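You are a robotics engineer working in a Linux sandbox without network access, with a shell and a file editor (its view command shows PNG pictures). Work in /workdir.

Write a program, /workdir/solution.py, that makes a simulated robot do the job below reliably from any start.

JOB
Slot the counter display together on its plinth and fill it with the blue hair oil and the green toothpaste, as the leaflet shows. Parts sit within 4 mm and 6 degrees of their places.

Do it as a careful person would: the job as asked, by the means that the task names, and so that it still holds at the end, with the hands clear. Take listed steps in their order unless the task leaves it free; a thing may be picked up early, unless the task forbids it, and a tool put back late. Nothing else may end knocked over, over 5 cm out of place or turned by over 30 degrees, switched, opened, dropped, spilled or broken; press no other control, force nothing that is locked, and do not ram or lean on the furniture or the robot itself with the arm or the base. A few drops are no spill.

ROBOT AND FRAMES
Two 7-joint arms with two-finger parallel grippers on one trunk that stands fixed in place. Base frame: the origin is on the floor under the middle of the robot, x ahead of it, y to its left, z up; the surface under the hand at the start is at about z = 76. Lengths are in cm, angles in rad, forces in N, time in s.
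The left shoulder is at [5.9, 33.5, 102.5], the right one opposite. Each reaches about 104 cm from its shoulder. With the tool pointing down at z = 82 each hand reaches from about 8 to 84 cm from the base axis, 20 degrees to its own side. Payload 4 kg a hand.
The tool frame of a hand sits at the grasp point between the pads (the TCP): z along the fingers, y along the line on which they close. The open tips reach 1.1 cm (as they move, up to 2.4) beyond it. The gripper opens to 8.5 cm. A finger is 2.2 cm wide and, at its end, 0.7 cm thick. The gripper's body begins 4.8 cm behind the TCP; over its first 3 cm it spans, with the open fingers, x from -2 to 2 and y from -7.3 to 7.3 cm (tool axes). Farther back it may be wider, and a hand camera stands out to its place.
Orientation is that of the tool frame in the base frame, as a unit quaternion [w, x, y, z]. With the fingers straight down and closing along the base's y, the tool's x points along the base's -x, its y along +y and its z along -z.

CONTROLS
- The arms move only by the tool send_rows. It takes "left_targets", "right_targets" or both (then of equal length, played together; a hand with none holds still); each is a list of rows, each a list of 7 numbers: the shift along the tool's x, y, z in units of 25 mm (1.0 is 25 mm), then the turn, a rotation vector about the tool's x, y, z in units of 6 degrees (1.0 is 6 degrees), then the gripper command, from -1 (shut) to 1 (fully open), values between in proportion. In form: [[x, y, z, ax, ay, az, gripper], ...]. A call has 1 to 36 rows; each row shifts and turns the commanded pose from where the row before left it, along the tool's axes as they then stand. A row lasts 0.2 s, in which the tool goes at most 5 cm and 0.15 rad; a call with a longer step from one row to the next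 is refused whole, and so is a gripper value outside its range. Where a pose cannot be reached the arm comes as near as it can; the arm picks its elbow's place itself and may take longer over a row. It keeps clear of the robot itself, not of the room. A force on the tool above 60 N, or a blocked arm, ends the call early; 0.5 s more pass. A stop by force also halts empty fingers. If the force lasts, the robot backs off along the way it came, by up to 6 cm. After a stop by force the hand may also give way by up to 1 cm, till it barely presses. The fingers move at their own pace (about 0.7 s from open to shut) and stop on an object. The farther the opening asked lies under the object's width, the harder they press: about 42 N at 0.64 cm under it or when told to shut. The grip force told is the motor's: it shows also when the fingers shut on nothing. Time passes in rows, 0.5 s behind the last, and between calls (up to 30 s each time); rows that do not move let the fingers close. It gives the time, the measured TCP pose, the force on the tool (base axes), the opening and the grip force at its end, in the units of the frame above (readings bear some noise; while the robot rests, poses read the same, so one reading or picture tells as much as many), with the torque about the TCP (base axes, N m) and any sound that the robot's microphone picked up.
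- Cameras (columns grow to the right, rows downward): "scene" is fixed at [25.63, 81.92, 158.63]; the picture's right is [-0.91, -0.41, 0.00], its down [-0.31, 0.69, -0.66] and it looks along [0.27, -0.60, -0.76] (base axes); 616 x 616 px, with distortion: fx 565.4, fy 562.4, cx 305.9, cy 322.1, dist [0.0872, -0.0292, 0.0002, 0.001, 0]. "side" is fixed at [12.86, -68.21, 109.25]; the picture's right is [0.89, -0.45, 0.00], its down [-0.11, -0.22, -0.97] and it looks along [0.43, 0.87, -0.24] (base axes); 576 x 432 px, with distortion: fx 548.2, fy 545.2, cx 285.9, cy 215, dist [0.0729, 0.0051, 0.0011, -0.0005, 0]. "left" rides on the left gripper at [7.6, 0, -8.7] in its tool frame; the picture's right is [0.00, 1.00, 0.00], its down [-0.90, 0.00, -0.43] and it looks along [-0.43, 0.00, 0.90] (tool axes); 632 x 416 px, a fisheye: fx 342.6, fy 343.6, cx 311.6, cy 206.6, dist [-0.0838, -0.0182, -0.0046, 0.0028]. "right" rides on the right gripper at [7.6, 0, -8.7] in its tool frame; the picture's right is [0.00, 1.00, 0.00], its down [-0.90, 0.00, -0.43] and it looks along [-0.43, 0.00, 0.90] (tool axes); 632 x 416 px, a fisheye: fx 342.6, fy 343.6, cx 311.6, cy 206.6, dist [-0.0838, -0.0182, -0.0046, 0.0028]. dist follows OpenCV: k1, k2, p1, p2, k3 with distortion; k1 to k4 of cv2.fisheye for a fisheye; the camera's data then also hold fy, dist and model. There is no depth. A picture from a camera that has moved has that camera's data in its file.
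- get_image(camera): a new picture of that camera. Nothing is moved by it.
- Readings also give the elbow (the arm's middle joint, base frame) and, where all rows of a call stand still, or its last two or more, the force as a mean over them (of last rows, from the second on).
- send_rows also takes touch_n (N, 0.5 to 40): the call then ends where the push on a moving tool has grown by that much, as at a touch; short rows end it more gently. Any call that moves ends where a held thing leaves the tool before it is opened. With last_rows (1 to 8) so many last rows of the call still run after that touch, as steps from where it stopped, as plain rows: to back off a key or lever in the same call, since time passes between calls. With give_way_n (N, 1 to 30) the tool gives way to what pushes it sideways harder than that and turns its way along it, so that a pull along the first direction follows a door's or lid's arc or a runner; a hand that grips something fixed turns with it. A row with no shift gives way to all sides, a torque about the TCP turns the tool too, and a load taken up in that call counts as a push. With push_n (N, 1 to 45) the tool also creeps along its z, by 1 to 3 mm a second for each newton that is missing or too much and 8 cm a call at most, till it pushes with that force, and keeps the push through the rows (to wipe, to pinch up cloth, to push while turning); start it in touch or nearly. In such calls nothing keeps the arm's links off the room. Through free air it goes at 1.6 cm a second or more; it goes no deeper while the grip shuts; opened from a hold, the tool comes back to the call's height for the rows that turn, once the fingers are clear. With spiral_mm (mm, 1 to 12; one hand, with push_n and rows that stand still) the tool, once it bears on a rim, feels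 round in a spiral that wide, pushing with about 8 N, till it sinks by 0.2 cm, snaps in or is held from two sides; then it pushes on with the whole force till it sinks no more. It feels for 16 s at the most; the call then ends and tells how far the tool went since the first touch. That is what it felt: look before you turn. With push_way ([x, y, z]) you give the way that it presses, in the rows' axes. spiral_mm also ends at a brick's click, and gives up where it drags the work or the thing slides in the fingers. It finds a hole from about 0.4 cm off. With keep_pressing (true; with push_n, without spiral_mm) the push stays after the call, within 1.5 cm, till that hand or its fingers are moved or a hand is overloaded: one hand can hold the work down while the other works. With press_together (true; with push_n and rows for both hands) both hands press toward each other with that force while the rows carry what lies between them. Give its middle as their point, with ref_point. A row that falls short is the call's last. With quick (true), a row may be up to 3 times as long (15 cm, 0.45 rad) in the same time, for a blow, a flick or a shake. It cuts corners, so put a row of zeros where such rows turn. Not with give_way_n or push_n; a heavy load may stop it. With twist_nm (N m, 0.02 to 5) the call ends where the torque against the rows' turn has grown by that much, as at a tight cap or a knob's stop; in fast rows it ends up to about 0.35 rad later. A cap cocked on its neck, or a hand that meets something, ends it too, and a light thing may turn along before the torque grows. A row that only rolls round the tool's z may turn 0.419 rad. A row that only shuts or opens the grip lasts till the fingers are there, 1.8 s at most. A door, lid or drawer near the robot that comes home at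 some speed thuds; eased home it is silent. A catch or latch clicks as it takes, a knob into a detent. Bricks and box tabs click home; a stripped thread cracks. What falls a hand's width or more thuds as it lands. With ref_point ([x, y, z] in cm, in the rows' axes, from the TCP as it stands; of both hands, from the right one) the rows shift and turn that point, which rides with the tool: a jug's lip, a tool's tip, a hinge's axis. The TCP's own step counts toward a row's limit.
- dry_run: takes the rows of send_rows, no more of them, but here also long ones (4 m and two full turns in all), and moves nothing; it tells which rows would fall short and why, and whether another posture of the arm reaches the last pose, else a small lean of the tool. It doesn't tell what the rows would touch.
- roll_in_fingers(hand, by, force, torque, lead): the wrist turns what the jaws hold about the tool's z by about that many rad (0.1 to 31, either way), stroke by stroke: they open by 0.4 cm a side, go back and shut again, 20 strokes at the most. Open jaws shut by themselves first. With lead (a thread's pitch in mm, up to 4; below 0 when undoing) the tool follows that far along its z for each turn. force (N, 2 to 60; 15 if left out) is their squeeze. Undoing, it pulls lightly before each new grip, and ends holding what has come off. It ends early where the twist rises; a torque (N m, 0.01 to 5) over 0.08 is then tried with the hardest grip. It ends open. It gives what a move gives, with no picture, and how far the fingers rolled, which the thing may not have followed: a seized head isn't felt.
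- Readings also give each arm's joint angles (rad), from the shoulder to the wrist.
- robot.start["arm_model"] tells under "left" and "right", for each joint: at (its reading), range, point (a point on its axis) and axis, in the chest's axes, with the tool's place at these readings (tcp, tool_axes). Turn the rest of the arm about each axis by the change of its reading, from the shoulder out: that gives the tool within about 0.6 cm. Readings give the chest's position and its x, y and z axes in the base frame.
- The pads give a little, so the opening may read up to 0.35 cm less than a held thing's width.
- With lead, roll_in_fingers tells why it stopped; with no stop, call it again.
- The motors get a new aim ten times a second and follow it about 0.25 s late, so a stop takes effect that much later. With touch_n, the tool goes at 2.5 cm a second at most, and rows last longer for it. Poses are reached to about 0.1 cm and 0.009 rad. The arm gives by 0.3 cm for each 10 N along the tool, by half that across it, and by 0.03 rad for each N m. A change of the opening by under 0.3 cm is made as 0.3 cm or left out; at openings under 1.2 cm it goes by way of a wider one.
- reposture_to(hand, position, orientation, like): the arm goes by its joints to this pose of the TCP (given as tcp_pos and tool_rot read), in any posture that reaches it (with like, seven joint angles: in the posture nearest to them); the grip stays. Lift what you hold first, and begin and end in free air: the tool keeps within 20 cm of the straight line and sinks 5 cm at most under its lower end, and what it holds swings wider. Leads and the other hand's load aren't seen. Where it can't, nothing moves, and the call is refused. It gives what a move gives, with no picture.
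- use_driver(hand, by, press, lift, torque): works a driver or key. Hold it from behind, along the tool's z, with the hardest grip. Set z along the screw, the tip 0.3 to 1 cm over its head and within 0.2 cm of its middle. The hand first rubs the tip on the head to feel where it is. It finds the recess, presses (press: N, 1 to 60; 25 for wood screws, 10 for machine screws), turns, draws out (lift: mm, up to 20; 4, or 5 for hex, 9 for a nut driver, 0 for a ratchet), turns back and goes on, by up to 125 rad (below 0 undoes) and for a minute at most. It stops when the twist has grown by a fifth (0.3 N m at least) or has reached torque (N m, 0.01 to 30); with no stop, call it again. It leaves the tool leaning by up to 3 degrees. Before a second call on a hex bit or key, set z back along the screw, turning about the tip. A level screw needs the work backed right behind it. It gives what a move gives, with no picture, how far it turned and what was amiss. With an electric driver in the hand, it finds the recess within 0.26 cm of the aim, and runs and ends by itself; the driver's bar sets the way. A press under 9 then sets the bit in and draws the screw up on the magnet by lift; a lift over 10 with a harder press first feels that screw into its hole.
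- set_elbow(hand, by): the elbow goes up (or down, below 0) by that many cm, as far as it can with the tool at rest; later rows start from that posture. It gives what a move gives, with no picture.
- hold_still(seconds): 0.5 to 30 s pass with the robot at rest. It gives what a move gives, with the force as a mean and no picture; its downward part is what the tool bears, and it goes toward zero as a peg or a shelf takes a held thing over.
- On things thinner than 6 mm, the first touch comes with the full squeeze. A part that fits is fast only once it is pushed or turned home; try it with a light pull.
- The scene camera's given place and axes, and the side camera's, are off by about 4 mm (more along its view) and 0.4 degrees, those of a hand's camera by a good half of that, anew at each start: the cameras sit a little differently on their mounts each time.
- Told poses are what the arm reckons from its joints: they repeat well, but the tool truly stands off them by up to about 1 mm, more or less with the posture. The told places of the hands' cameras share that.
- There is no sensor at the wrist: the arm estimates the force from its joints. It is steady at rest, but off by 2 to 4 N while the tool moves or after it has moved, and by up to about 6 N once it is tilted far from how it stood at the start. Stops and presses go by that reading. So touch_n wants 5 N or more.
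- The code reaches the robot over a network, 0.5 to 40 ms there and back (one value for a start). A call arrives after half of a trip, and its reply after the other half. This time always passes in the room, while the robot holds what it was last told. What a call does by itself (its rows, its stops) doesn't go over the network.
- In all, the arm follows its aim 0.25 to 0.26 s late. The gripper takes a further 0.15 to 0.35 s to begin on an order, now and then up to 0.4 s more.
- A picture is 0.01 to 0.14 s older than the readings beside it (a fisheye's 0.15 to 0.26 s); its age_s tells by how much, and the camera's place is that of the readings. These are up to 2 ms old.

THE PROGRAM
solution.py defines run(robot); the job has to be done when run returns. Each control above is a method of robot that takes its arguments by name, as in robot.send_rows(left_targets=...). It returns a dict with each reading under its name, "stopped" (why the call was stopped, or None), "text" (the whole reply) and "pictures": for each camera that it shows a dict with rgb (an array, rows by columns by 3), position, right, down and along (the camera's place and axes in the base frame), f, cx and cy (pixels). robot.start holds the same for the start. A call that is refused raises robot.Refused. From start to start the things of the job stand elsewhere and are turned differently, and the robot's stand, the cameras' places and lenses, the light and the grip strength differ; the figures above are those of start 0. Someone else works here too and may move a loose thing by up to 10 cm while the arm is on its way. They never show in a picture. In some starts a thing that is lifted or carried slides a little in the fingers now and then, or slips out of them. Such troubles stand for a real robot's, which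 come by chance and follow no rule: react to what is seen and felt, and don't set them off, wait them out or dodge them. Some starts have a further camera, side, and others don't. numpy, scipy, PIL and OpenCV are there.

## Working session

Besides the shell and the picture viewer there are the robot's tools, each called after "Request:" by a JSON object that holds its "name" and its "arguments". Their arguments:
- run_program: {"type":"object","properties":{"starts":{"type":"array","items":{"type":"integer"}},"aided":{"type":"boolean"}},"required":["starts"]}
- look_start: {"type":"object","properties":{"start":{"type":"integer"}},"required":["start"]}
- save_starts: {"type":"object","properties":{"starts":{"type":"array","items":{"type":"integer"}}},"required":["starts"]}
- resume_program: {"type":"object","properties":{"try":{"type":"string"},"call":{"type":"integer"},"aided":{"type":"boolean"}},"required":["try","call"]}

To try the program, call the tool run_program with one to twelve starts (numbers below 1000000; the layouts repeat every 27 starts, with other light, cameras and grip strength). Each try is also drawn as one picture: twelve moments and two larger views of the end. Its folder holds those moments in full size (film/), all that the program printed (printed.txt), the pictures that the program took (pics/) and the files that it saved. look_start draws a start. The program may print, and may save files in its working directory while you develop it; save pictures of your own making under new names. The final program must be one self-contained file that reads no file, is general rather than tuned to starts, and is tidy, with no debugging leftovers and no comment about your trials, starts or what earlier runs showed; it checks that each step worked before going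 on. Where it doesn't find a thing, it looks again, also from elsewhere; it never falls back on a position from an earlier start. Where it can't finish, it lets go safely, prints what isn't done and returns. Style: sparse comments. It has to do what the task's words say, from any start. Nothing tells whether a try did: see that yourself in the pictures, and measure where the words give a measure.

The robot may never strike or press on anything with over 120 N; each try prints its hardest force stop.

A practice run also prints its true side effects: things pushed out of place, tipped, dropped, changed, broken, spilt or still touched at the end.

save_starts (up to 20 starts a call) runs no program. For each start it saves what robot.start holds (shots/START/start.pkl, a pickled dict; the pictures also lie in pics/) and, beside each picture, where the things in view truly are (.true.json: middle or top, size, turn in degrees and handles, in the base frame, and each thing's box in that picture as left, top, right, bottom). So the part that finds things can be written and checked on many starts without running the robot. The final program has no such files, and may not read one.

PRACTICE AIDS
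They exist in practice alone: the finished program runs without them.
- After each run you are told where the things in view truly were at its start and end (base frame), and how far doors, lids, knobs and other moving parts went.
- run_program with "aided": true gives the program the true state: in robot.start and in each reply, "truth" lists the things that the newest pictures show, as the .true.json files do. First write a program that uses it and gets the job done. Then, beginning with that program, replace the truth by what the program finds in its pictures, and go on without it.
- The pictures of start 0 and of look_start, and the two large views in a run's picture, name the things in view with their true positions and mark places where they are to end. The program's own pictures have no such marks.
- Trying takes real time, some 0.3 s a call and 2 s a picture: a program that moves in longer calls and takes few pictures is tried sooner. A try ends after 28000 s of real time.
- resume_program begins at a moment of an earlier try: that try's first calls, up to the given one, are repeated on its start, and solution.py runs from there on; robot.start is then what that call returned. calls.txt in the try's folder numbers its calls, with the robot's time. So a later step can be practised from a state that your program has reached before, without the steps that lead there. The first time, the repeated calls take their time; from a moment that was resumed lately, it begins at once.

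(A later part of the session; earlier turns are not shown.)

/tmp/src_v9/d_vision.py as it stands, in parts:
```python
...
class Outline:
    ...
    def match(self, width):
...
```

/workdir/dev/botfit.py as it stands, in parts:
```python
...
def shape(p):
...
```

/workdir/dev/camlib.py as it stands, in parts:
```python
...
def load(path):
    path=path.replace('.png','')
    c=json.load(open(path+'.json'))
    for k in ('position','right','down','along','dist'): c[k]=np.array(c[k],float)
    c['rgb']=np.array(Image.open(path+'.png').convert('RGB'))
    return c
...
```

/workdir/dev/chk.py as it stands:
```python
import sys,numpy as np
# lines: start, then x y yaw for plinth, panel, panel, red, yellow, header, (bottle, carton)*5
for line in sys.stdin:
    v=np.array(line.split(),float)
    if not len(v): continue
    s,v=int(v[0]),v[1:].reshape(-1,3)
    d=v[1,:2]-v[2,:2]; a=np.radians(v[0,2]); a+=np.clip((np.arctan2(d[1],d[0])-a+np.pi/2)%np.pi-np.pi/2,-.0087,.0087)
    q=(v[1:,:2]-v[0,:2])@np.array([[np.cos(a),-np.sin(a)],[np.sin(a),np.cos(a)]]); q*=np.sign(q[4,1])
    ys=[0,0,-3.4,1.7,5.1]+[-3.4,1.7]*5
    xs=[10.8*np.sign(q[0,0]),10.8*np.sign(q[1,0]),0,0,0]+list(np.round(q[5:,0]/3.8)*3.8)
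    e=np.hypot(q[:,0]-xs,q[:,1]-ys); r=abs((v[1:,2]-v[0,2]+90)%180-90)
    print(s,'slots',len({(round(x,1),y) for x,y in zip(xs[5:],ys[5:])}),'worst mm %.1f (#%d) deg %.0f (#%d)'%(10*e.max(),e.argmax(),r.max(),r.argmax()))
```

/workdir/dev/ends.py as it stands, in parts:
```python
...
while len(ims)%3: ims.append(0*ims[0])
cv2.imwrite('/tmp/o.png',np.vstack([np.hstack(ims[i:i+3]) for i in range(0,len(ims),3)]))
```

```bash
cd /workdir && python3 - <<'E'
import cv2,numpy as np
d='runs/038_start319/pics/'
n=['212_left','224_scene','225_side','229_right','000_scene','000_side']
ims=[]
for k in n:
    im=cv2.imread(d+k+'.png'); c=np.zeros((616,632,3),np.uint8); c[:im.shape[0],:im.shape[1]]=im; cv2.putText(c,k,(5,20),0,.7,(0,0,255),2); ims.append(c)
cv2.imwrite('/tmp/o.png',np.vstack([np.hstack(ims[:3]),np.hstack(ims[3:])]))
E
cat dev/hook.py
```

```text
# ======== development logging
import pickle as _pk, time as _tm, traceback as _tb
np.set_printoptions(precision=3, suppress=True, linewidth=250)
_TN={'display plinth':PLINTH,'blue side panel':PANEL,'red shelf':RED,'yellow shelf':YELLOW,'header card':HEADER,'blue hair oil bottle':BOTTLE,'green toothpaste carton':CARTON}
import re as _re
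def _fmt(x):
    if isinstance(x,(float,np.floating)): return f'{x:.2f}'.replace('0.','.',int(abs(x)<1))
    if isinstance(x,np.ndarray) and x.shape==(6,): return '<'+' '.join(map(_fmt,x[:3]))+'|'+' '.join(f'{v/DEG:.1f}' for v in x[3:])+'>'
    if isinstance(x,(list,tuple,np.ndarray)): return '['+' '.join(map(_fmt,x))+']'
    x=_re.sub('; the commanded pose now.*','',str(x))
    return _re.sub(r'stopped in row (\d+) \((\w+) hand\): the force on the tool changed by as much as was asked',r'touch@\1',x)
class _Spy:
    def __init__(s,r):
        s.r=r; s.start=r.start; s.Refused=r.Refused; s.calls=[('start',{},s.strip(r.start))]; s.truth=r.start.get('truth') or []; s.n=0; s.clock=0
        s.f=open('log.txt','w'); s.t0=_tm.time(); s.pics=0; s.first=list(s.truth); s.last=s.truth
    def strip(s,d):
        d=dict(d); d['pictures']={k:{a:b for a,b in v.items() if a!='rgb'} for k,v in d.get('pictures',{}).items()}; return d
    def log(s,*a):
        print(f'[{s.n} t{s.clock:.0f} p{s.pics}]',*map(_fmt,a),file=s.f,flush=True)
    def __getattr__(s,name):
        def call(**k):
            try: d=getattr(s.r,name)(**k)
            except s.r.Refused as e:
                s.log('REFUSED',name,str(e)[:200]); s.calls.append((name,k,None)); raise
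            s.n+=1; s.pics+=name=='get_image'; s.clock=d.get('clock',s.clock); s.calls.append((name,k,s.strip(d)))
            if d.get('truth'): s.truth=d['truth']
            if d.get('stopped') and 'as was asked' not in d['stopped']: s.log('STOPPED',name,d['stopped'])
            if name=='dry_run' and 'short' in d['text']: s.log('dry',d['text'][:170])
            for key in d:
                if 'sound' in key or 'heard' in key: s.log('SOUND',d[key])
            return d
        return call
_J=[None]; _TR=[]
def _true(thing):
    tr=_J[0].robot.truth
    if isinstance(tr,dict): tr=tr['things']
    c=[t for t in tr if _TN.get(t['name']) is thing.shape]
    return min(c,key=lambda t:np.linalg.norm(t['centre']-thing.middle)) if c and thing.T is not None else None
def _vs(thing):
    t=_true(thing)
    if not t: return ''
    return f"| T {' '.join(map(str,t['centre']))} y{t['yaw']:.0f} t{t['tilt']} d{_fmt(thing.middle-t['centre'])} {(heading(thing.T[:3,0])/DEG-t['yaw']+90)%180-90:.1f}"+(f" myt{np.arccos(thing.T[2,2])/DEG:.0f}" if t['tilt']>6 else '')
_FACES=[]
def note(*a,thing=None,views=None,patch=None,**_):
    if patch:
        _FACES.append((_J[0].robot.n,a[1],a[2],patch[0],np.uint8(patch[1]),*patch[2:],_true(thing))); return _pk.dump(_FACES,open('faces.pkl','wb'))
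    job=_J[0]; job.robot.log(*a,_vs(thing) if thing else ''); tb=job.table
    if a[0]=='calibrated':
        for t in (tb.plinth,tb.panels[0],tb.red,tb.header,tb.cartons[0]): job.robot.log('  ',t.name,_vs(t))
    if a[0] in ('TROUBLE','STOP') and not isinstance(a[1],Trouble): job.robot.log(_tb.format_exc()); print('EXC',_tb.format_exc()[-300:])
    if a[0]=='TROUBLE': print(f'{job.robot.n}:',str(a[1])[:90])
    if a[0] in ('loose','TROUBLE') and 'Replay' not in type(job.robot.r).__name__:
        _pk.dump(dict(T=[t.T for t in tb.scene],clutter=[(t.shape.boxes,t.T) for t in tb.clutter],placed={tb.scene.index(t):s for t,s in tb.placed.items()},
            mounts={n:m.T for n,m in job.mounts.items()},thing=tb.scene.index(thing) if thing else None,spot=a[1] if a[0]=='loose' else None,
            views=[v.n for v in views or []],hold=job.hold and (job.hold.hand,tb.scene.index(job.hold.thing),job.hold.grasp.T)),open(f'state_{job.robot.n}.pkl','wb'))
        _pk.dump(job.robot.calls,open('calls.pkl','wb'))
    if a[0]=='PLACED': _TR.clear()
    if a[0]=='TROUBLE':
        _TR.append(str(a[1]))
        if _TR.count(_TR[-1])>=3+3*('no arm' in _TR[-1]) and 'slipped' not in _TR[-1]: raise RuntimeError('3 times')
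    if 'Replay' in type(job.robot.r).__name__: job.robot.r.on_note(job,job.robot.n,a,thing,views)
_vi=View.__init__
def _view_init(s,*a): _vi(s,*a); s.n=(len(_J[0].robot.calls)-1 if _J[0] else 0,s.name)
View.__init__=_view_init
_ji=Job.__init__
def _job_init(s,robot):
    _ji(s,robot); _J[0]=s
    rng=np.random.default_rng(int(abs(robot.start['left_tcp_pos'][0])*1000+abs(robot.start['pictures']['left']['cx'])*10)+_SEED); follow=s.arms.follow
    todo={t for t in s.table.parts if rng.random()<_DROP.get(t.name.split()[0],0)}
    def dropping(hand,poses,**k):
        if s.hold and s.hold.thing in todo and k.get('touch_n')==20 and rng.random()<.3:
            todo.discard(s.hold.thing); n=int(rng.integers(5,len(poses)+1)); follow(hand,poses[:n],**k); jaw=s.arms.jaw[hand]
            s.arms.grip(hand,s.hold.grasp.open); follow(hand,poses[n:]); s.arms.grip(hand,jaw); s.arms.rest(); robot.log('FORCED DROP at lift',s.hold.thing.name,n); return None
        if s.hold and s.hold.hand==hand and s.hold.thing in todo and len(poses)>10 and not k:
            todo.discard(s.hold.thing); n=int(rng.integers(1,len(poses)-2)); follow(hand,poses[:n]); jaw=s.arms.jaw[hand]
            s.arms.jaw[hand]=s.hold.grasp.open; follow(hand,poses[n:n+4]); s.arms.grip(hand,jaw); s.arms.rest(); robot.log('FORCED DROP',s.hold.thing.name,n,len(poses)); return 'dropped'
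        return follow(hand,poses,**k)
    s.arms.follow=dropping
    def mislead(things):
        tb=s.table
        if rng.random()>=_DROP.get('move',0): return
        ob=tb.obstacles(*things,*([s.hold.thing] if s.hold else [])); pts=lattice([b for t in things for b in t.boxes()],2); c=pose(things[0].T[:3,3])
        for _ in range(200):
            d=np.r_[rng.uniform(3,10)*unit(rng.standard_normal(2)),0,0,0,rng.uniform(-.3,.3)]; M=c@nudge(d)@inv(c)
            if ob.gap(apply(M,pts)+.6*Z)>.5:
                for t in things: t.T=M@t.T
                return robot.log('MISLED',things[0].name,d)
    fetch,deliver,twisted=s.fetch,s.deliver,s.arms.twisted
    def fetch2(things,vary):
        if 'move' in _DROP: mislead(s.table.homes[things[0]][0].things)
        return fetch(things,vary)
    def deliver2():
        if 'move' in _DROP and s.passes==1: mislead(s.table.display)
        return deliver()
    left={h:_DROP.get('twist',0) for h in HANDS}; untwist=s.arms.untwist
    def twisted2(h): return twisted(h) or left[h]>0 and len(s.table.placed)>=15-4*left[h]
    def untwist2(h,T): left[h]-=1; return untwist(h,T)
    orient=s.orient
    def orient2(c,before,views):
        orient(c,before,views)
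        if _DROP.get('wrong') and c.T[2,2]<.5 and rng.random()<_DROP['wrong']:
            c.T=lookalikes(c.T)[4]; s.table.unread.add(c); robot.log('FORCED wrong way up')
    s.orient=orient2
    if _DROP.get('unread'): s.table.unread|=set(s.table.cartons)
    s.fetch,s.deliver,s.arms.twisted,s.arms.untwist=fetch2,deliver2,twisted2,untwist2
Job.__init__=_job_init
def _final():
    job=_J[0]; tb=job.table; p=_true(tb.plinth)
    if not p: return
    P=pose((*p['centre'][:2],TABLE),rot(p['yaw']*DEG*Z))
    if P[:3,0]@tb.plinth.T[:3,0]<0: P=P@HALF_TURN
    out=[]
    for t,slot in tb.placed.items():
        x,y,z={PANEL:(slot*SPAN,0,.6),YELLOW:(0,1.7,7.2),RED:(0,-3.4,5.2),CARTON:(slot*PITCH,1.7,2.2),BOTTLE:(slot*PITCH,-3.4,2.2),HEADER:(0,5.1,13.1)}[t.shape]
        q=_true(t); out.append((np.linalg.norm(apply(P,np.array([x,y,z])+t.shape.middle)-q['centre']),np.hypot((q['yaw']-p['yaw']+90)%180-90,q['tilt'])))
    job.robot.log('FINAL',out); print('placed',len(out),'worst',_fmt(np.max(out,0)) if out else '')
_run=run
def run(robot):
    spy=_Spy(robot)
    try:
        _run(spy); _final()
    except Exception:
        spy.log(_tb.format_exc()); print('CRASH',_tb.format_exc()[-100:])
    finally:
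        spy.log('END real',_tm.time()-spy.t0,'cpu',_tm.process_time(),'rss',__import__('resource').getrusage(0).ru_maxrss//1024)
        if 'Replay' not in type(robot).__name__: _pk.dump(spy.calls,open('calls.pkl','wb'))
```

View /tmp/o.png

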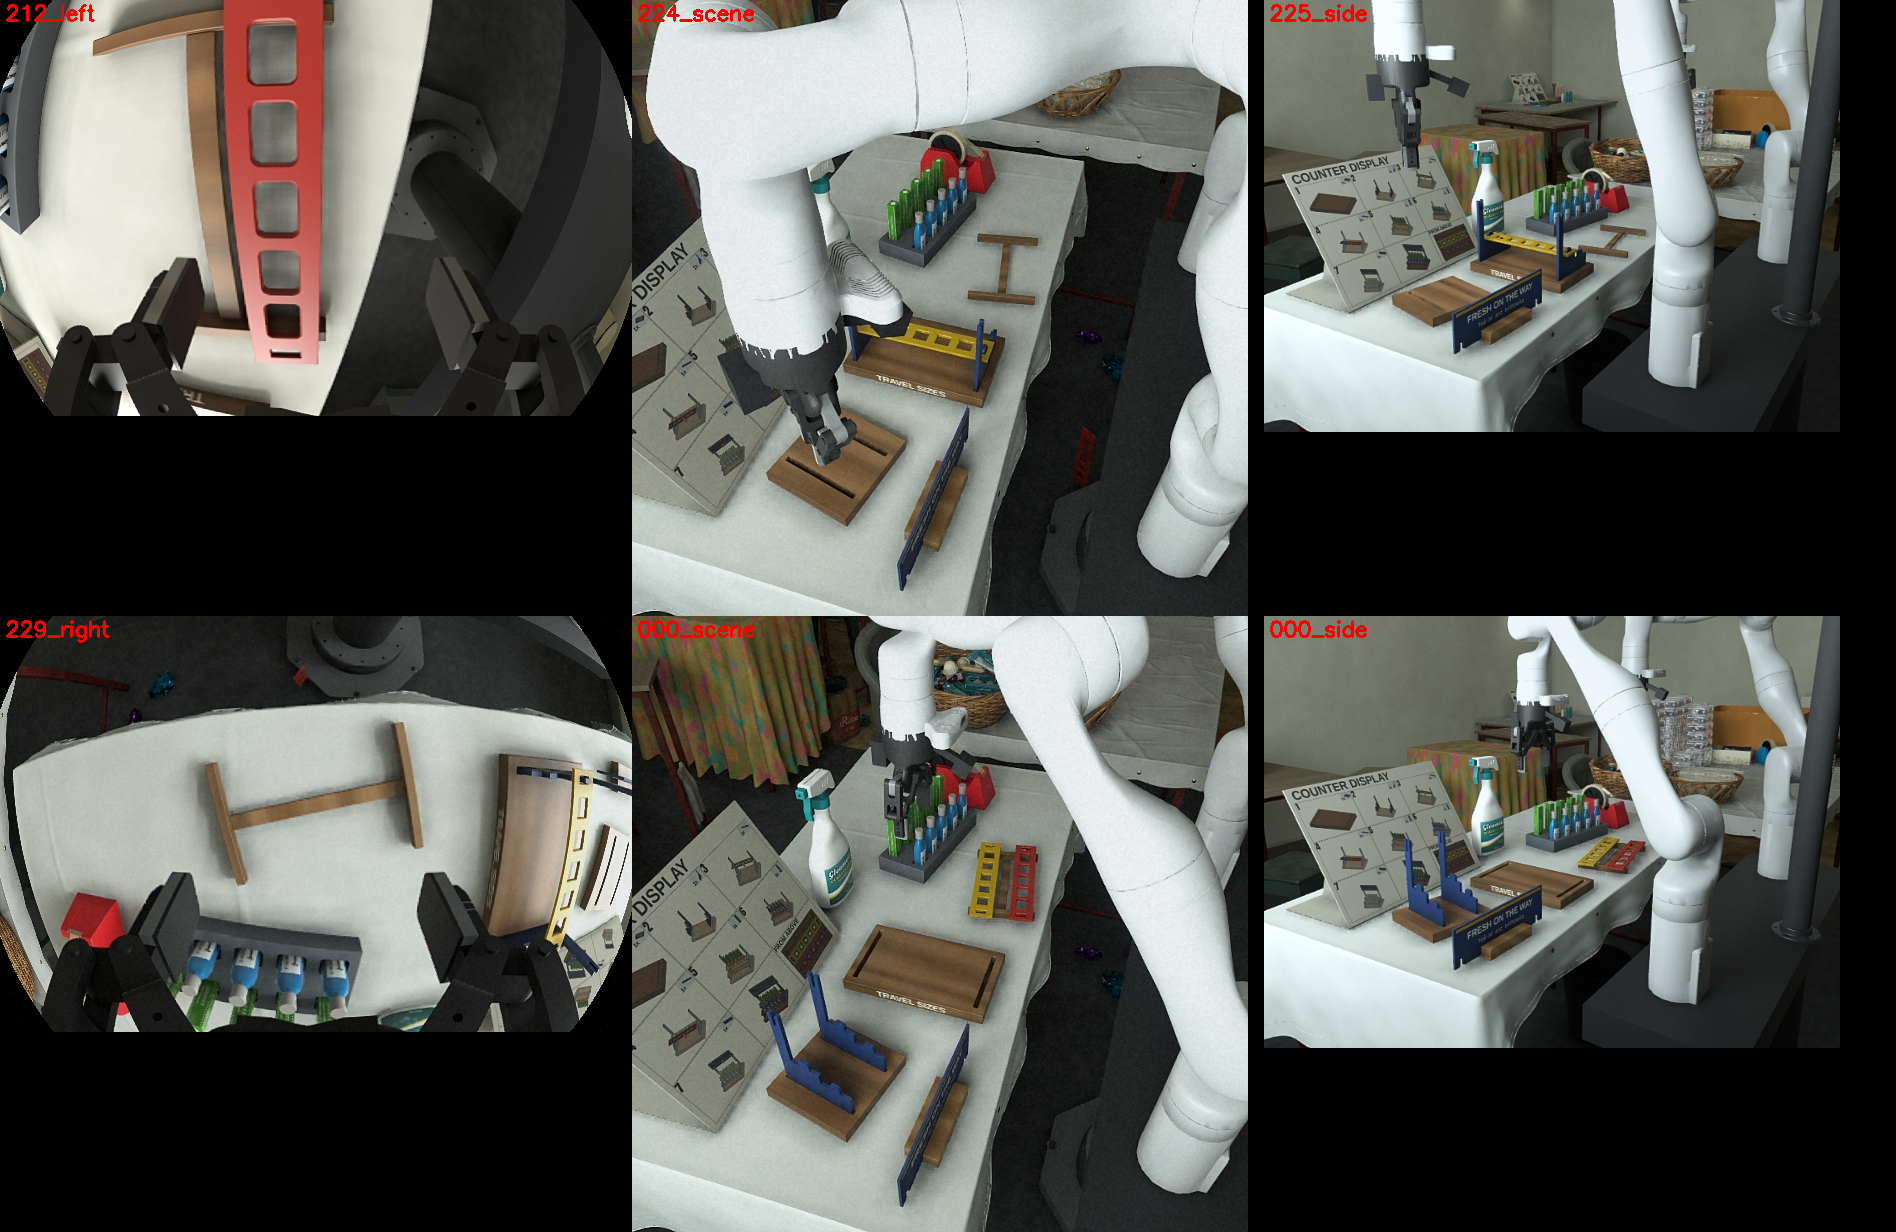

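```bash
cd /workdir
python3 dev/chk.py >> dev/final_results.txt <<'E'
318 46.0 23.5 11 56.6 25.5 11 35.4 21.4 11 46.7 20.2 11 45.7 25.2 11 45.0 28.5 -169 54.1 21.6 11 53.1 26.6 11 50.4 20.9 12 49.4 25.9 -169 46.6 20.2 12 45.6 25.2 -169 43.0 19.5 13 41.9 24.5 11 39.2 18.7 11 38.3 23.7 12
320 55.6 14.3 78 57.8 24.9 -102 53.2 3.8 -102 52.3 15.0 -102 57.2 13.9 -103 60.5 13.2 -102 53.9 22.3 78 58.8 21.3 78 53.0 18.8 -102 58.0 17.6 -103 52.3 15.1 -102 57.3 13.8 -102 51.5 11.3 -102 56.3 10.1 -103 50.8 7.6 -102 55.6 6.6 -103
321 61.5 23.6 -93 62.1 34.3 -94 60.8 12.8 -93 58.1 23.8 -94 63.1 23.5 -94 66.6 23.2 -94 58.6 31.4 86 63.6 31.1 -93 58.4 27.6 86 63.3 27.4 -94 58.1 23.8 -94 63.1 23.5 -93 57.9 20.0 -94 62.9 19.6 -94 57.5 16.3 -93 62.6 16.0 -94
322 55.0 28.5 -88 54.7 39.3 -88 55.4 17.7 -88 51.7 28.4 -88 56.7 28.5 -88 60.1 28.7 -88 51.4 36.0 -88 56.4 36.1 -88 51.5 32.2 -88 56.6 32.4 -88 51.7 28.5 -88 56.8 28.5 -88 51.8 24.6 -89 56.9 24.8 -88 52.0 20.9 -88 57.0 21.0 -88
323 56.1 23.5 -16 66.5 20.5 -16 45.7 26.6 -16 55.2 20.3 -16 56.5 25.1 164 57.6 28.4 164 62.5 18.2 -17 63.8 22.9 -16 58.9 19.3 -16 60.1 24.1 -17 55.1 20.3 -16 56.5 25.1 -17 51.5 21.3 -17 52.8 26.2 -16 47.8 22.3 -16 49.2 27.1 -17
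E
echo "319 FAILED red shelf on floor" >> dev/final_results.txt; tail -6 dev/final_results.txt
cat > solution.py <<'E'
def show(tag, d):
    tr = d.get("truth") or []
    if isinstance(tr, dict): tr = tr["things"]
    print(tag, d.get("stopped"), d["left_tcp_pos"], d["left_tool_rot"], d["left_width"], d["left_grasp_force"], [t for t in tr if t["name"] == "red shelf"])
def run(robot):
    print(robot.start["text"][:900])
    show("start", robot.start)
    for cam in ("left", "side", "scene"):
        show(cam, robot.get_image(camera=cam))
    print(robot.hold_still(seconds=1.5)["text"][:300])
    for cam in ("left", "side", "scene"):
        show(cam, robot.get_image(camera=cam))
E
```

```text
318 slots 10 worst mm 1.0 (#11) deg 2 (#11)
320 slots 10 worst mm 2.0 (#12) deg 1 (#3)
321 slots 10 worst mm 1.7 (#13) deg 1 (#0)
322 slots 10 worst mm 1.9 (#13) deg 1 (#11)
323 slots 10 worst mm 1.9 (#14) deg 1 (#5)
319 FAILED red shelf on floor
```

Request:
{"name": "resume_program", "arguments": {"try": "runs/038_start319", "call": 194, "aided": true}}

```text
start 319: the program crashed; ended at 270 s after 1 calls; force stops 0; side effects: cd front on the floor; picture: runs/039_start319/film.png
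truly, at the start (base frame, cm): display plinth middle [49.5, 14.4, 77.1], turned 2.0 degrees; blue side panel middle [54.8, 42.7, 84.8], turned -100.0 degrees; blue side panel middle [53.4, 34.8, 84.8], turned -100.0 degrees; red shelf middle [39.7, -15.1, 77.8], turned -78.0 degrees; yellow shelf middle [47.1, -13.5, 77.8], turned -78.0 degrees; header card middle [37.6, 40.4, 80.2], turned -91.0 degrees; blue hair oil bottle middle [61.2, -12.4, 81.8], turned -98.0 degrees; green toothpaste carton middle [67.2, -13.2, 82.1], turned -98.0 degrees; blue hair oil bottle middle [60.6, -17.1, 81.8], turned -98.0 degrees; green toothpaste carton middle [66.5, -18.0, 82.1], turned -98.0 degrees; blue hair oil bottle middle [59.9, -21.9, 81.8], turned -98.0 degrees; green toothpaste carton middle [65.9, -22.7, 82.1], turned -98.0 degrees; blue hair oil bottle middle [59.3, -26.7, 81.8], turned -98.0 degrees; green toothpaste carton middle [65.2, -27.5, 82.1], turned -98.0 degrees; blue hair oil bottle middle [58.6, -31.4, 81.8], turned -98.0 degrees; green toothpaste carton middle [64.6, -32.2, 82.1], turned -98.0 degrees
truly, at the end (base frame, cm): display plinth middle [49.5, 14.4, 77.1], turned 2.0 degrees; blue side panel middle [60.3, 14.8, 84.8], turned 2.0 degrees; blue side panel middle [38.8, 14.0, 84.8], turned 2.0 degrees; red shelf middle [23.1, -17.6, 44.1], turned -57.0 degrees; yellow shelf middle [49.5, 16.0, 83.4], turned 2.0 degrees; header card middle [37.6, 40.4, 80.2], turned -91.0 degrees; blue hair oil bottle middle [61.2, -12.4, 81.8], turned -98.0 degrees; green toothpaste carton middle [67.2, -13.2, 82.1], turned -98.0 degrees; blue hair oil bottle middle [60.6, -17.1, 81.8], turned -98.0 degrees; green toothpaste carton middle [66.5, -18.0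, 82.1], turned -98.0 degrees; blue hair oil bottle middle [59.9, -21.9, 81.8], turned -98.0 degrees; green toothpaste carton middle [65.9, -22.7, 82.1], turned -98.0 degrees; blue hair oil bottle middle [59.3, -26.7, 81.8], turned -98.0 degrees; green toothpaste carton middle [65.2, -27.5, 82.1], turned -98.0 degrees; blue hair oil bottle middle [58.6, -31.4, 81.8], turned -98.0 degrees; green toothpaste carton middle [64.6, -32.2, 82.1], turned -98.0 degrees
clock: 270.5
left_tcp_pos: [37.95, -15.45, 84.21]
left_tool_rot: [0.005, 0.779, -0.627, -0.003]
left_force: [0.3, -1.0, -2.1]
left_wrist_torque: [0.12, 0.0, -0.17]
left_width: 0.45
left_grasp_force: 0.1
left_joint angles: [0.963, 0.827, -0.03, 1.271, 0.01, 1.045, 0.367]
left_elbow: [24.11, 7.92, 130.98]
right_tcp_pos: [45.09, -51.02, 110.98]
right_tool_rot: [0.0, 0.412, 0.911, 0.001]
right_force: [0.0, -0.2, -0.2]
right_wrist_torque: [-0.03, -0.12, 0.04]
right_width: 8.51
right_grasp_force: 0.1
right_joint angles: [-0.716, 0.309, -0.403, 1.311, 0.117, 1.546, 2.616]
right_elbow: [15.09, -41.71, 142.61]
left joints allow a turn about the tool's z of: [3.316, -4.014]
chest position: [-0.01, 0.01, 102.48]
chest axes: [[1.0, 0.0, 0.0], [0.0, 1.0, 0.0], [0.0, 0.0, 1.0]]
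stopped in row 10 (left hand): the held thing left the tool; the commanded pose is now the measured one
start stopped in row 10 (left hand): the held thing left the tool; the commanded pose is now the measured one [37.95, -15.45, 84.21] [0.005, 0.779, -0.627, -0.003] 0.45 0.1 [{'name': 'red shelf', 'centre': [23.8, -17.6, 48.8], 'size': [24.0, 4.4, 0.5], 'yaw': -59.0, 'tilt': 90, 'foot_top_z': [38.1, 59.4]}]
Traceback (most recent call last):
  File "solution.py", line 9, in run
    show(cam, robot.get_image(camera=cam))
    ~~~~^^^^^^^^^^^^^^^^^^^^^^^^^^^^^^^^^^
  File "solution.py", line 4, in show
    print(tag, d.get("stopped"), d["left_tcp_pos"], d["left_tool_rot"], d["left_width"], d["left_grasp_force"], [t for t in tr if t["name"] == "red shelf"])
                                 ~^^^^^^^^^^^^^^^^
KeyError: 'left_tcp_pos'
```

```bash
cd /workdir && cp dev/final_v9.py solution.py && cat dev/slips.py; python3 dev/slips.py 2>&1 | tail -30; echo; grep -l "left the tool" runs/*/log.txt | wc -l; ls runs/*/log.txt | wc -l
```

```text
exec(open('/workdir/dev/common.py').read())
import re
for f in sorted(glob.glob('/workdir/runs/*/calls.pkl')):
    if int(f.split('/')[-2][:3])<int(sys.argv[1]): continue
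    calls=pickle.load(open(f,'rb')); g={}; n=0
    for name,k,c in calls:
        n+=name!='start' and c is not None
        if not c or 'left_tcp_pos' not in c: continue
        for h in HANDS:
            if c.get('stopped') and 'left the tool' in c['stopped'] and f'({h} hand)' in c['stopped'] and h in g:
                p,t,w,m=g[h]; print(f.split('/')[-2],n,f'+{n-m}','w%.1f'%w,re.search(r'row \d+',c['stopped'])[0],len(k.get(h+'_targets',[])),np.round(np.array(c[h+'_tcp_pos'])-p,0),'dt%.0f'%(c['clock']-t))
            if c[h+'_grasp_force']>1.5 and c[h+'_width']>.2: g.setdefault(h,(np.array(c[h+'_tcp_pos']),c['clock'],c[h+'_width'],n))
            else: g.pop(h,None)
Traceback (most recent call last):
  File "/workdir/dev/slips.py", line 4, in <module>
    if int(f.split('/')[-2][:3])<int(sys.argv[1]): continue
                                     ~~~~~~~~^^^
IndexError: list index out of range

15
110
```

```bash
cd /workdir && for f in $(grep -l "left the tool" runs/*/log.txt); do echo "== $f"; awk '/ plan /{p=$0} /gripped/{g=$0} /left the tool/{print substr(p,1,130); print substr(g,1,130); print substr($0,1,110); getline; print substr($0,1,110)}' $f; done | head -120
```

```text
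== runs/009_start2/log.txt
[146 t246 p28] plan red shelf right 0 .12 [[.00 -.00 .00] .00] 106.40 152.37 
[156 t261 p29] gripped 1.18 22.20 | T 41.4 -21.5 77.8 y-87 t0 d[.03 -.02 .08] 0.0
[159 t266 p29] STOPPED send_rows stopped in row 14 (right hand): the held thing left the tool; the commanded p
[159 t266 p29] travel right [43.83 11.20 86.76] stopped in row 14 (right hand): the held thing left the tool; 
== runs/010_start3/log.txt
[329 t510 p58] plan toothpaste carton right 2 .57 [.00 .00 9.60] [.00 .00 -1.00] 283.00 True 
[340 t524 p59] gripped 1.88 7.80 [-.50 3.80 2.30] | T 62.7 -21.0 82.1 y-91 t0 d[-.02 -.02 .12] 0.3
[344 t529 p59] STOPPED send_rows stopped in row 11 (right hand): the held thing left the tool; the commanded p
[344 t529 p59] SOUND thud
[329 t510 p58] plan toothpaste carton right 2 .57 [.00 .00 9.60] [.00 .00 -1.00] 283.00 True 
[340 t524 p59] gripped 1.88 7.80 [-.50 3.80 2.30] | T 62.7 -21.0 82.1 y-91 t0 d[-.02 -.02 .12] 0.3
[344 t529 p59] travel right [50.54 12.63 100.85] stopped in row 11 (right hand): the held thing left the tool;
[345 t531 p59] TROUBLE the toothpaste carton slipped out of the fingers 
== runs/011_start6/log.txt
[418 t679 p81] plan toothpaste carton left None 2.42 [.00 .00 8.40] [-1.00 .00 -.00] 90.26 True 
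[446 t729 p86] gripped 1.99 2.60 [-1.00 -1.10 -.50] | T 42.0 0.3 94.2 y100 t100 d[.15 .04 -.09] -17.9 myt81
[447 t730 p86] STOPPED send_rows stopped in row 1 (right hand): the held thing left the tool; the commanded po
[451 t738 p86] SOUND thud
== runs/014_start53/log.txt
[475 t703 p97] plan hair oil bottle left -1 1.18 [.00 .00 9.60] [.00 .41 -.91] 38.78 True 
[485 t716 p98] gripped 1.48 19.30 [-1.30 -1.00 .20] | T 66.7 -9.8 81.9 y-93 t1 d[-.31 .08 -.05] 0.1
[489 t722 p98] STOPPED send_rows stopped in row 16 (left hand): the held thing left the tool; the commanded po
[489 t722 p98] SOUND thud
[475 t703 p97] plan hair oil bottle left -1 1.18 [.00 .00 9.60] [.00 .41 -.91] 38.78 True 
[485 t716 p98] gripped 1.48 19.30 [-1.30 -1.00 .20] | T 66.7 -9.8 81.9 y-93 t1 d[-.31 .08 -.05] 0.1
[489 t722 p98] travel left [51.17 20.57 97.43] stopped in row 16 (left hand): the held thing left the tool; th
[490 t723 p98] TROUBLE the hair oil bottle slipped out of the fingers 
[573 t854 p114] plan header card left 0 .23 [.00 .00 5.80] [-.00 -.00 -1.00] 256.70 True 
[585 t874 p115] gripped .41 21.30 [.20 -.90 -.30] | T 47.4 51.4 80.3 y-80 t0 d[-.02 .16 .01] 0.2
[589 t878 p115] STOPPED send_rows stopped in row 9 (left hand): the held thing left the tool; the commanded po
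[589 t878 p115] SOUND thud
[573 t854 p114] plan header card left 0 .23 [.00 .00 5.80] [-.00 -.00 -1.00] 256.70 True 
[585 t874 p115] gripped .41 21.30 [.20 -.90 -.30] | T 47.4 51.4 80.3 y-80 t0 d[-.02 .16 .01] 0.2
[589 t878 p115] travel left [57.50 28.30 102.50] stopped in row 9 (left hand): the held thing left the tool; t
[590 t880 p115] TROUBLE the header card slipped out of the fingers 
== runs/016_start21/log.txt
[418 t659 p99] plan toothpaste carton right 0 1.96 [.00 .00 9.60] [.28 .00 -.96] 119.12 True 
[428 t673 p100] gripped 1.89 7.10 [-1.00 .70 .90] | T 64.6 -12.7 82.1 y-92 t0 d[.05 -.15 .01] -0.7
[432 t676 p100] STOPPED send_rows stopped in row 5 (right hand): the held thing left the tool; the commanded p
[432 t676 p100] travel right [45.65 25.07 102.74] stopped in row 5 (right hand): the held thing left the tool;
[653 t1134 p149] plan toothpaste carton right None 1.84 [.00 .00 5.50] [-.87 .00 .50] 278.07 True 
[664 t1153 p150] gripped 1.89 6.90 [-.50 .50 -1.20] | T 61.7 11.6 77.1 y-162 t90 d[-.06 .14 -.17] -74.4 myt89
[665 t1156 p150] STOPPED send_rows stopped in row 7 (right hand): the held thing left the tool; the commanded 
[666 t1157 p150] TROUBLE the toothpaste carton slipped out of the fingers 
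== runs/017_start20/log.txt
[172 t256 p45] plan red shelf left 0 .35 [.00 -1.66 .25] [.00 .00 -1.00] 144.81 True 
[183 t275 p46] gripped 1.11 18.10 [.10 -1.40 .40] | T 46.3 -17.0 77.9 y-87 t0 d[-.00 .06 .02] -0.6
[184 t277 p46] STOPPED send_rows stopped in row 7 (left hand): the held thing left the tool; the commanded pos
[185 t279 p46] TROUBLE the red shelf slipped out of the fingers 
[298 t443 p79] plan toothpaste carton right -1 1.06 [.00 .00 9.60] [-.28 -.00 -.96] 283.52 True 
[309 t456 p80] gripped 1.89 5.40 [.50 .50 1.40] | T 68.3 -3.0 82.1 y-85 t0 d[.02 -.02 -.04] 0.3
[329 t484 p88] STOPPED send_rows stopped in row 14 (right hand): the held thing left the tool; the commanded p
[330 t486 p88] TROUBLE the toothpaste carton slipped out of the fingers 
== runs/022_start42/log.txt

[51 t103 p10] gripped 2.07 11.80 [.60 .70 2.00] | T 70.2 -8.1 82.1 y-88 t0 d[.04 -.03 .03] 0.3
[160 t259 p34] STOPPED send_rows stopped in row 1 (right hand): the held thing left the tool; the commanded po
[177 t284 p37] FINAL []
== runs/028_start53/log.txt
[176 t297 p54] plan red shelf left 0 .26 [.00 -1.66 .25] [-.00 -.00 -1.00] 139.74 True 
[187 t311 p55] gripped 1.12 18.60 [1.10 -.80 -.60] | T 51.3 -14.1 77.9 y-87 t0 d[-.04 .04 .01] -0.6
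[188 t314 p55] STOPPED send_rows stopped in row 11 (left hand): the held thing left the tool; the commanded po
[189 t316 p55] TROUBLE the red shelf slipped out of the fingers 
== runs/029_start111/log.txt
[498 t965 p141] plan toothpaste carton right 1 .53 [.00 .00 9.60] [-.14 -.00 -.99] 283.32 True 
[508 t981 p142] gripped 1.88 6.40 [1.70 .10 1.90] | T 62.7 -16.2 82.1 y-91 t0 d[.08 .02 .01] 0.4
[516 t990 p145] STOPPED send_rows stopped in row 6 (right hand): the held thing left the tool; the commanded p
[516 t990 p145] SOUND thud
[498 t965 p141] plan toothpaste carton right 1 .53 [.00 .00 9.60] [-.14 -.00 -.99] 283.32 True 
[508 t981 p142] gripped 1.88 6.40 [1.70 .10 1.90] | T 62.7 -16.2 82.1 y-91 t0 d[.08 .02 .01] 0.4
[516 t990 p145] travel right [50.32 16.43 100.78] stopped in row 6 (right hand): the held thing left the tool;
[517 t992 p145] TROUBLE the toothpaste carton slipped out of the fingers 
== runs/029_start114/log.txt
[255 t445 p59] plan red shelf right 0 .29 [.00 -1.66 .25] [-.00 .00 -1.00] 139.12 True 
[265 t462 p60] gripped 1.12 18.80 [.10 2.40 2.10] | T 38.1 -1.0 77.9 y-92 t0 d[.14 -.11 -.01] -0.2
[273 t472 p63] STOPPED send_rows stopped in row 11 (right hand): the held thing left the tool; the commanded p
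[273 t472 p63] travel right [39.57 18.97 86.66] stopped in row 11 (right hand): the held thing left the tool; 
== runs/030_start111/log.txt
[691 t1042 p196] plan toothpaste carton right 1 .53 [.00 .00 9.60] [-.28 -.00 -.96] 279.08 True 
[703 t1063 p197] gripped 1.88 8.10 [.60 .60 -1.50] | T 62.8 -16.2 82.1 y-91 t1 d[.01 .04 .01] 0.3
[711 t1072 p200] STOPPED send_rows stopped in row 14 (right hand): the held thing left the tool; the commanded
[711 t1072 p200] SOUND thud
[691 t1042 p196] plan toothpaste carton right 1 .53 [.00 .00 9.60] [-.28 -.00 -.96] 279.08 True 
[703 t1063 p197] gripped 1.88 8.10 [.60 .60 -1.50] | T 62.8 -16.2 82.1 y-91 t1 d[.01 .04 .01] 0.3
[711 t1072 p200] travel right [50.39 16.33 102.78] stopped in row 14 (right hand): the held thing left the too
[712 t1073 p200] TROUBLE the toothpaste carton slipped out of the fingers 
== runs/030_start124/log.txt
[190 t309 p50] plan red shelf left 0 .29 [.00 -1.66 .25] [-.00 -.00 -1.00] 139.39 True 
[200 t321 p51] gripped 1.12 15.50 [-.20 .70 1.40] | T 40.8 -5.0 77.9 y-90 t0 d[.10 -.01 .05] 0.2
[208 t328 p54] STOPPED send_rows stopped in row 7 (left hand): the held thing left the tool; the commanded pos
[208 t328 p54] travel left [43.14 19.45 86.64] stopped in row 7 (left hand): the held thing left the tool; the
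== runs/031_start135/log.txt
[471 t740 p134] plan toothpaste carton right -2 1.30 [.00 .00 9.60] [.00 -.00 -1.00] 292.18 True 
[482 t759 p135] gripped 1.89 10.10 [1.00 -2.30 .90] | T 64.4 -22.2 82.1 y-101 t0 d[-.04 -.02 -.02] -0.3
[483 t761 p135] STOPPED send_rows stopped in row 8 (right hand): the held thing left the tool; the commanded p
[484 t763 p135] TROUBLE the toothpaste carton slipped out of the fingers 
== runs/031_start144/log.txt
[174 t292 p41] plan yellow shelf left None 2.72 [7.60 .00 .25] [.50 -.00 -.87] 299.72 True 
[185 t314 p42] gripped 4.39 17.50 [3.20 2.40 4.80] | T 58.7 -9.2 77.9 y-93 t0 d[.10 .16 -.21] -0.2
[192 t321 p45] STOPPED send_rows stopped in row 4 (left hand): the held thing left the tool; the commanded pos
[192 t321 p45] travel left [56.26 .38 93.20] stopped in row 4 (left hand): the held thing left the tool; the c
== runs/032_start135/log.txt
[188 t297 p50] plan red shelf left 0 .21 [.00 -1.66 .25] [-.00 -.00 -1.00] 151.35 True 
[198 t309 p51] gripped 1.11 22.20 [.20 -.70 .70] | T 42.4 -12.4 77.9 y-85 t0 d[.06 .05 .06] 0.1
[199 t312 p51] STOPPED send_rows stopped in row 11 (left hand): the held thing left the tool; the commanded po
[200 t314 p51] TROUBLE the red shelf slipped out of the fingers 
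```

```bash
cd /workdir && python3 - <<'E'
import pickle,glob,numpy as np
from scipy.spatial.transform import Rotation
np.set_printoptions(precision=1,suppress=True,linewidth=200)
def red(c,name='red shelf'):
    tr=c.get('truth') if c else None
    if not tr: return None
    if isinstance(tr,dict): tr=tr['things']
    r=[t for t in tr if t['name']==name]
    return r[0] if r else None
import re
for f in sorted(glob.glob('runs/*/log.txt')):
    L=open(f).read().split('\n'); 
    try: calls=[c for c in pickle.load(open(f.replace('log.txt','calls.pkl'),'rb')) if c[2] is not None]
    except Exception: continue
    for i,l in enumerate(L):
        if 'red shelf slipped' in l and 'TROUBLE' in l:
            n=int(re.match(r'\[(\d+)',l)[1]); forced=any('FORCED' in x for x in L[i-3:i])
            k=n
            while k>0 and not any(calls[k][2].get(h+'_grasp_force',0)>1.5 and calls[k][2].get(h+'_width',0)>.3 for h in('left','right')): k-=1
            h=[h for h in('left','right') if calls[k][2][h+'_grasp_force']>1.5][0]
            c=calls[k+1][2] if 'left_tcp_pos' in calls[k+1][2] else next(x[2] for x in calls[k+1:] if 'left_tcp_pos' in x[2])
            b=red(calls[k][2]); a=next((red(x[2]) for x in calls[n:] if red(x[2])),None)
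            if not b or not a: print(f,'no truth'); continue
            print(f[5:-8].ljust(13),'F' if forced else 'REAL','w%.1f'%calls[k][2][h+'_width'],'tcp',np.array(c[h+'_tcp_pos']),'held',np.array(b['centre'])[:2]-calls[k][2][h+'_tcp_pos'][:2],'land',a['centre'],a['yaw'],a['tilt'],'d',np.array(a['centre'])[:2]-c[h+'_tcp_pos'][:2],'x0',red(calls[0][2])['centre'][0])
E
```

```text
012_start19   F w1.1 tcp [53.5 26.5 86.8] held [ 1.6 -0.1] land [47.4, 20.0, 77.1] -79.0 176 d [-6.1 -6.5] x0 45.8
017_start20   REAL w1.1 tcp [ 44.6 -17.1  83. ] held [1.7 0.1] land [47.5, -17.3, 77.8] -93.0 0 d [ 2.9 -0.2] x0 46.4
025_start10   F w1.1 tcp [ 48.2 -18.8  83.8] held [ 1.9 -3.7] land [14.6, -42.1, 0.2] 48.0 0 d [-33.6 -23.3] x0 50.6
025_start13   F w1.1 tcp [47.2 11.  86.7] held [1.6 0.6] land [45.0, 6.0, 77.3] -29.0 20 d [-2.2 -5. ] x0 46.6
025_start15   F w1.1 tcp [52.4 19.1 86.8] held [1.6 0.3] land [53.4, 16.5, 80.3] -83.0 68 d [ 1.  -2.6] x0 47.4
025_start18   F w1.1 tcp [42.4  8.6 86.8] held [1.3 0.9] land [40.7, 5.1, 78.0] -41.0 4 d [-1.7 -3.5] x0 36.0
025_start4    F w1.1 tcp [44.7 12.2 92.7] held [1.3 0.9] land [40.4, 3.4, 76.7] -11.0 3 d [-4.3 -8.8] x0 40.3
026_start10   F w1.1 tcp [53.4 12.3 86.7] held [1.5 0.5] land [54.6, 9.2, 80.3] -77.0 9 d [ 1.2 -3.1] x0 50.6
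026_start12   F w1.1 tcp [47.1 17.9 86.5] held [1.6 0.1] land [44.1, 11.2, 77.2] -94.0 5 d [-3.  -6.8] x0 41.0
026_start13   F w1.1 tcp [47.4 12.7 86.2] held [1.5 0.8] land [47.8, 9.6, 77.9] -33.0 0 d [ 0.4 -3.1] x0 46.6
028_start53   REAL w1.1 tcp [ 49.7 -14.1  85.3] held [1.7 0. ] land [46.2, -13.6, 76.2] -89.0 0 d [-3.5  0.5] x0 51.4
029_start114  REAL w1.1 tcp [38.9 14.5 86.2] held [1.5 0. ] land [37.0, 8.7, 77.8] -50.0 8 d [-1.9 -5.8] x0 38.1
029_start116  F w1.1 tcp [53.4  8.4 89.6] held [ 1.6 -0.1] land [51.2, 1.7, 78.2] -72.0 18 d [-2.2 -6.7] x0 51.1
029_start122  F w1.1 tcp [41.  -7.2 94.4] held [1.6 0.2] land [-10.1, -46.6, 2.2] -138.0 90 d [-51.1 -39.4] x0 42.5
030_start124  REAL w1.1 tcp [41.5  9.2 86.1] held [ 1.6 -0.1] land [35.8, 2.5, 76.4] -55.0 3 d [-5.7 -6.7] x0 40.9
030_start130  F w1.1 tcp [ 38.1 -15.4  82.8] held [1.5 0.3] land [38.5, -15.4, 77.8] -74.0 0 d [ 0.4 -0. ] x0 39.7
031_start138  F w1.1 tcp [41.7 16.6 86.5] held [1.6 0.1] land [39.1, 7.9, 77.7] -61.0 16 d [-2.6 -8.7] x0 39.2
032_start135  REAL w1.1 tcp [ 40.8 -12.4  85.4] held [1.6 0.1] land [34.8, -13.9, 76.2] -82.0 0 d [-6.  -1.5] x0 41.9
032_start138  F w1.1 tcp [41.6 16.7 86.6] held [1.6 0. ] land [38.3, 9.6, 76.2] -64.0 0 d [-3.3 -7.1] x0 39.2
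```

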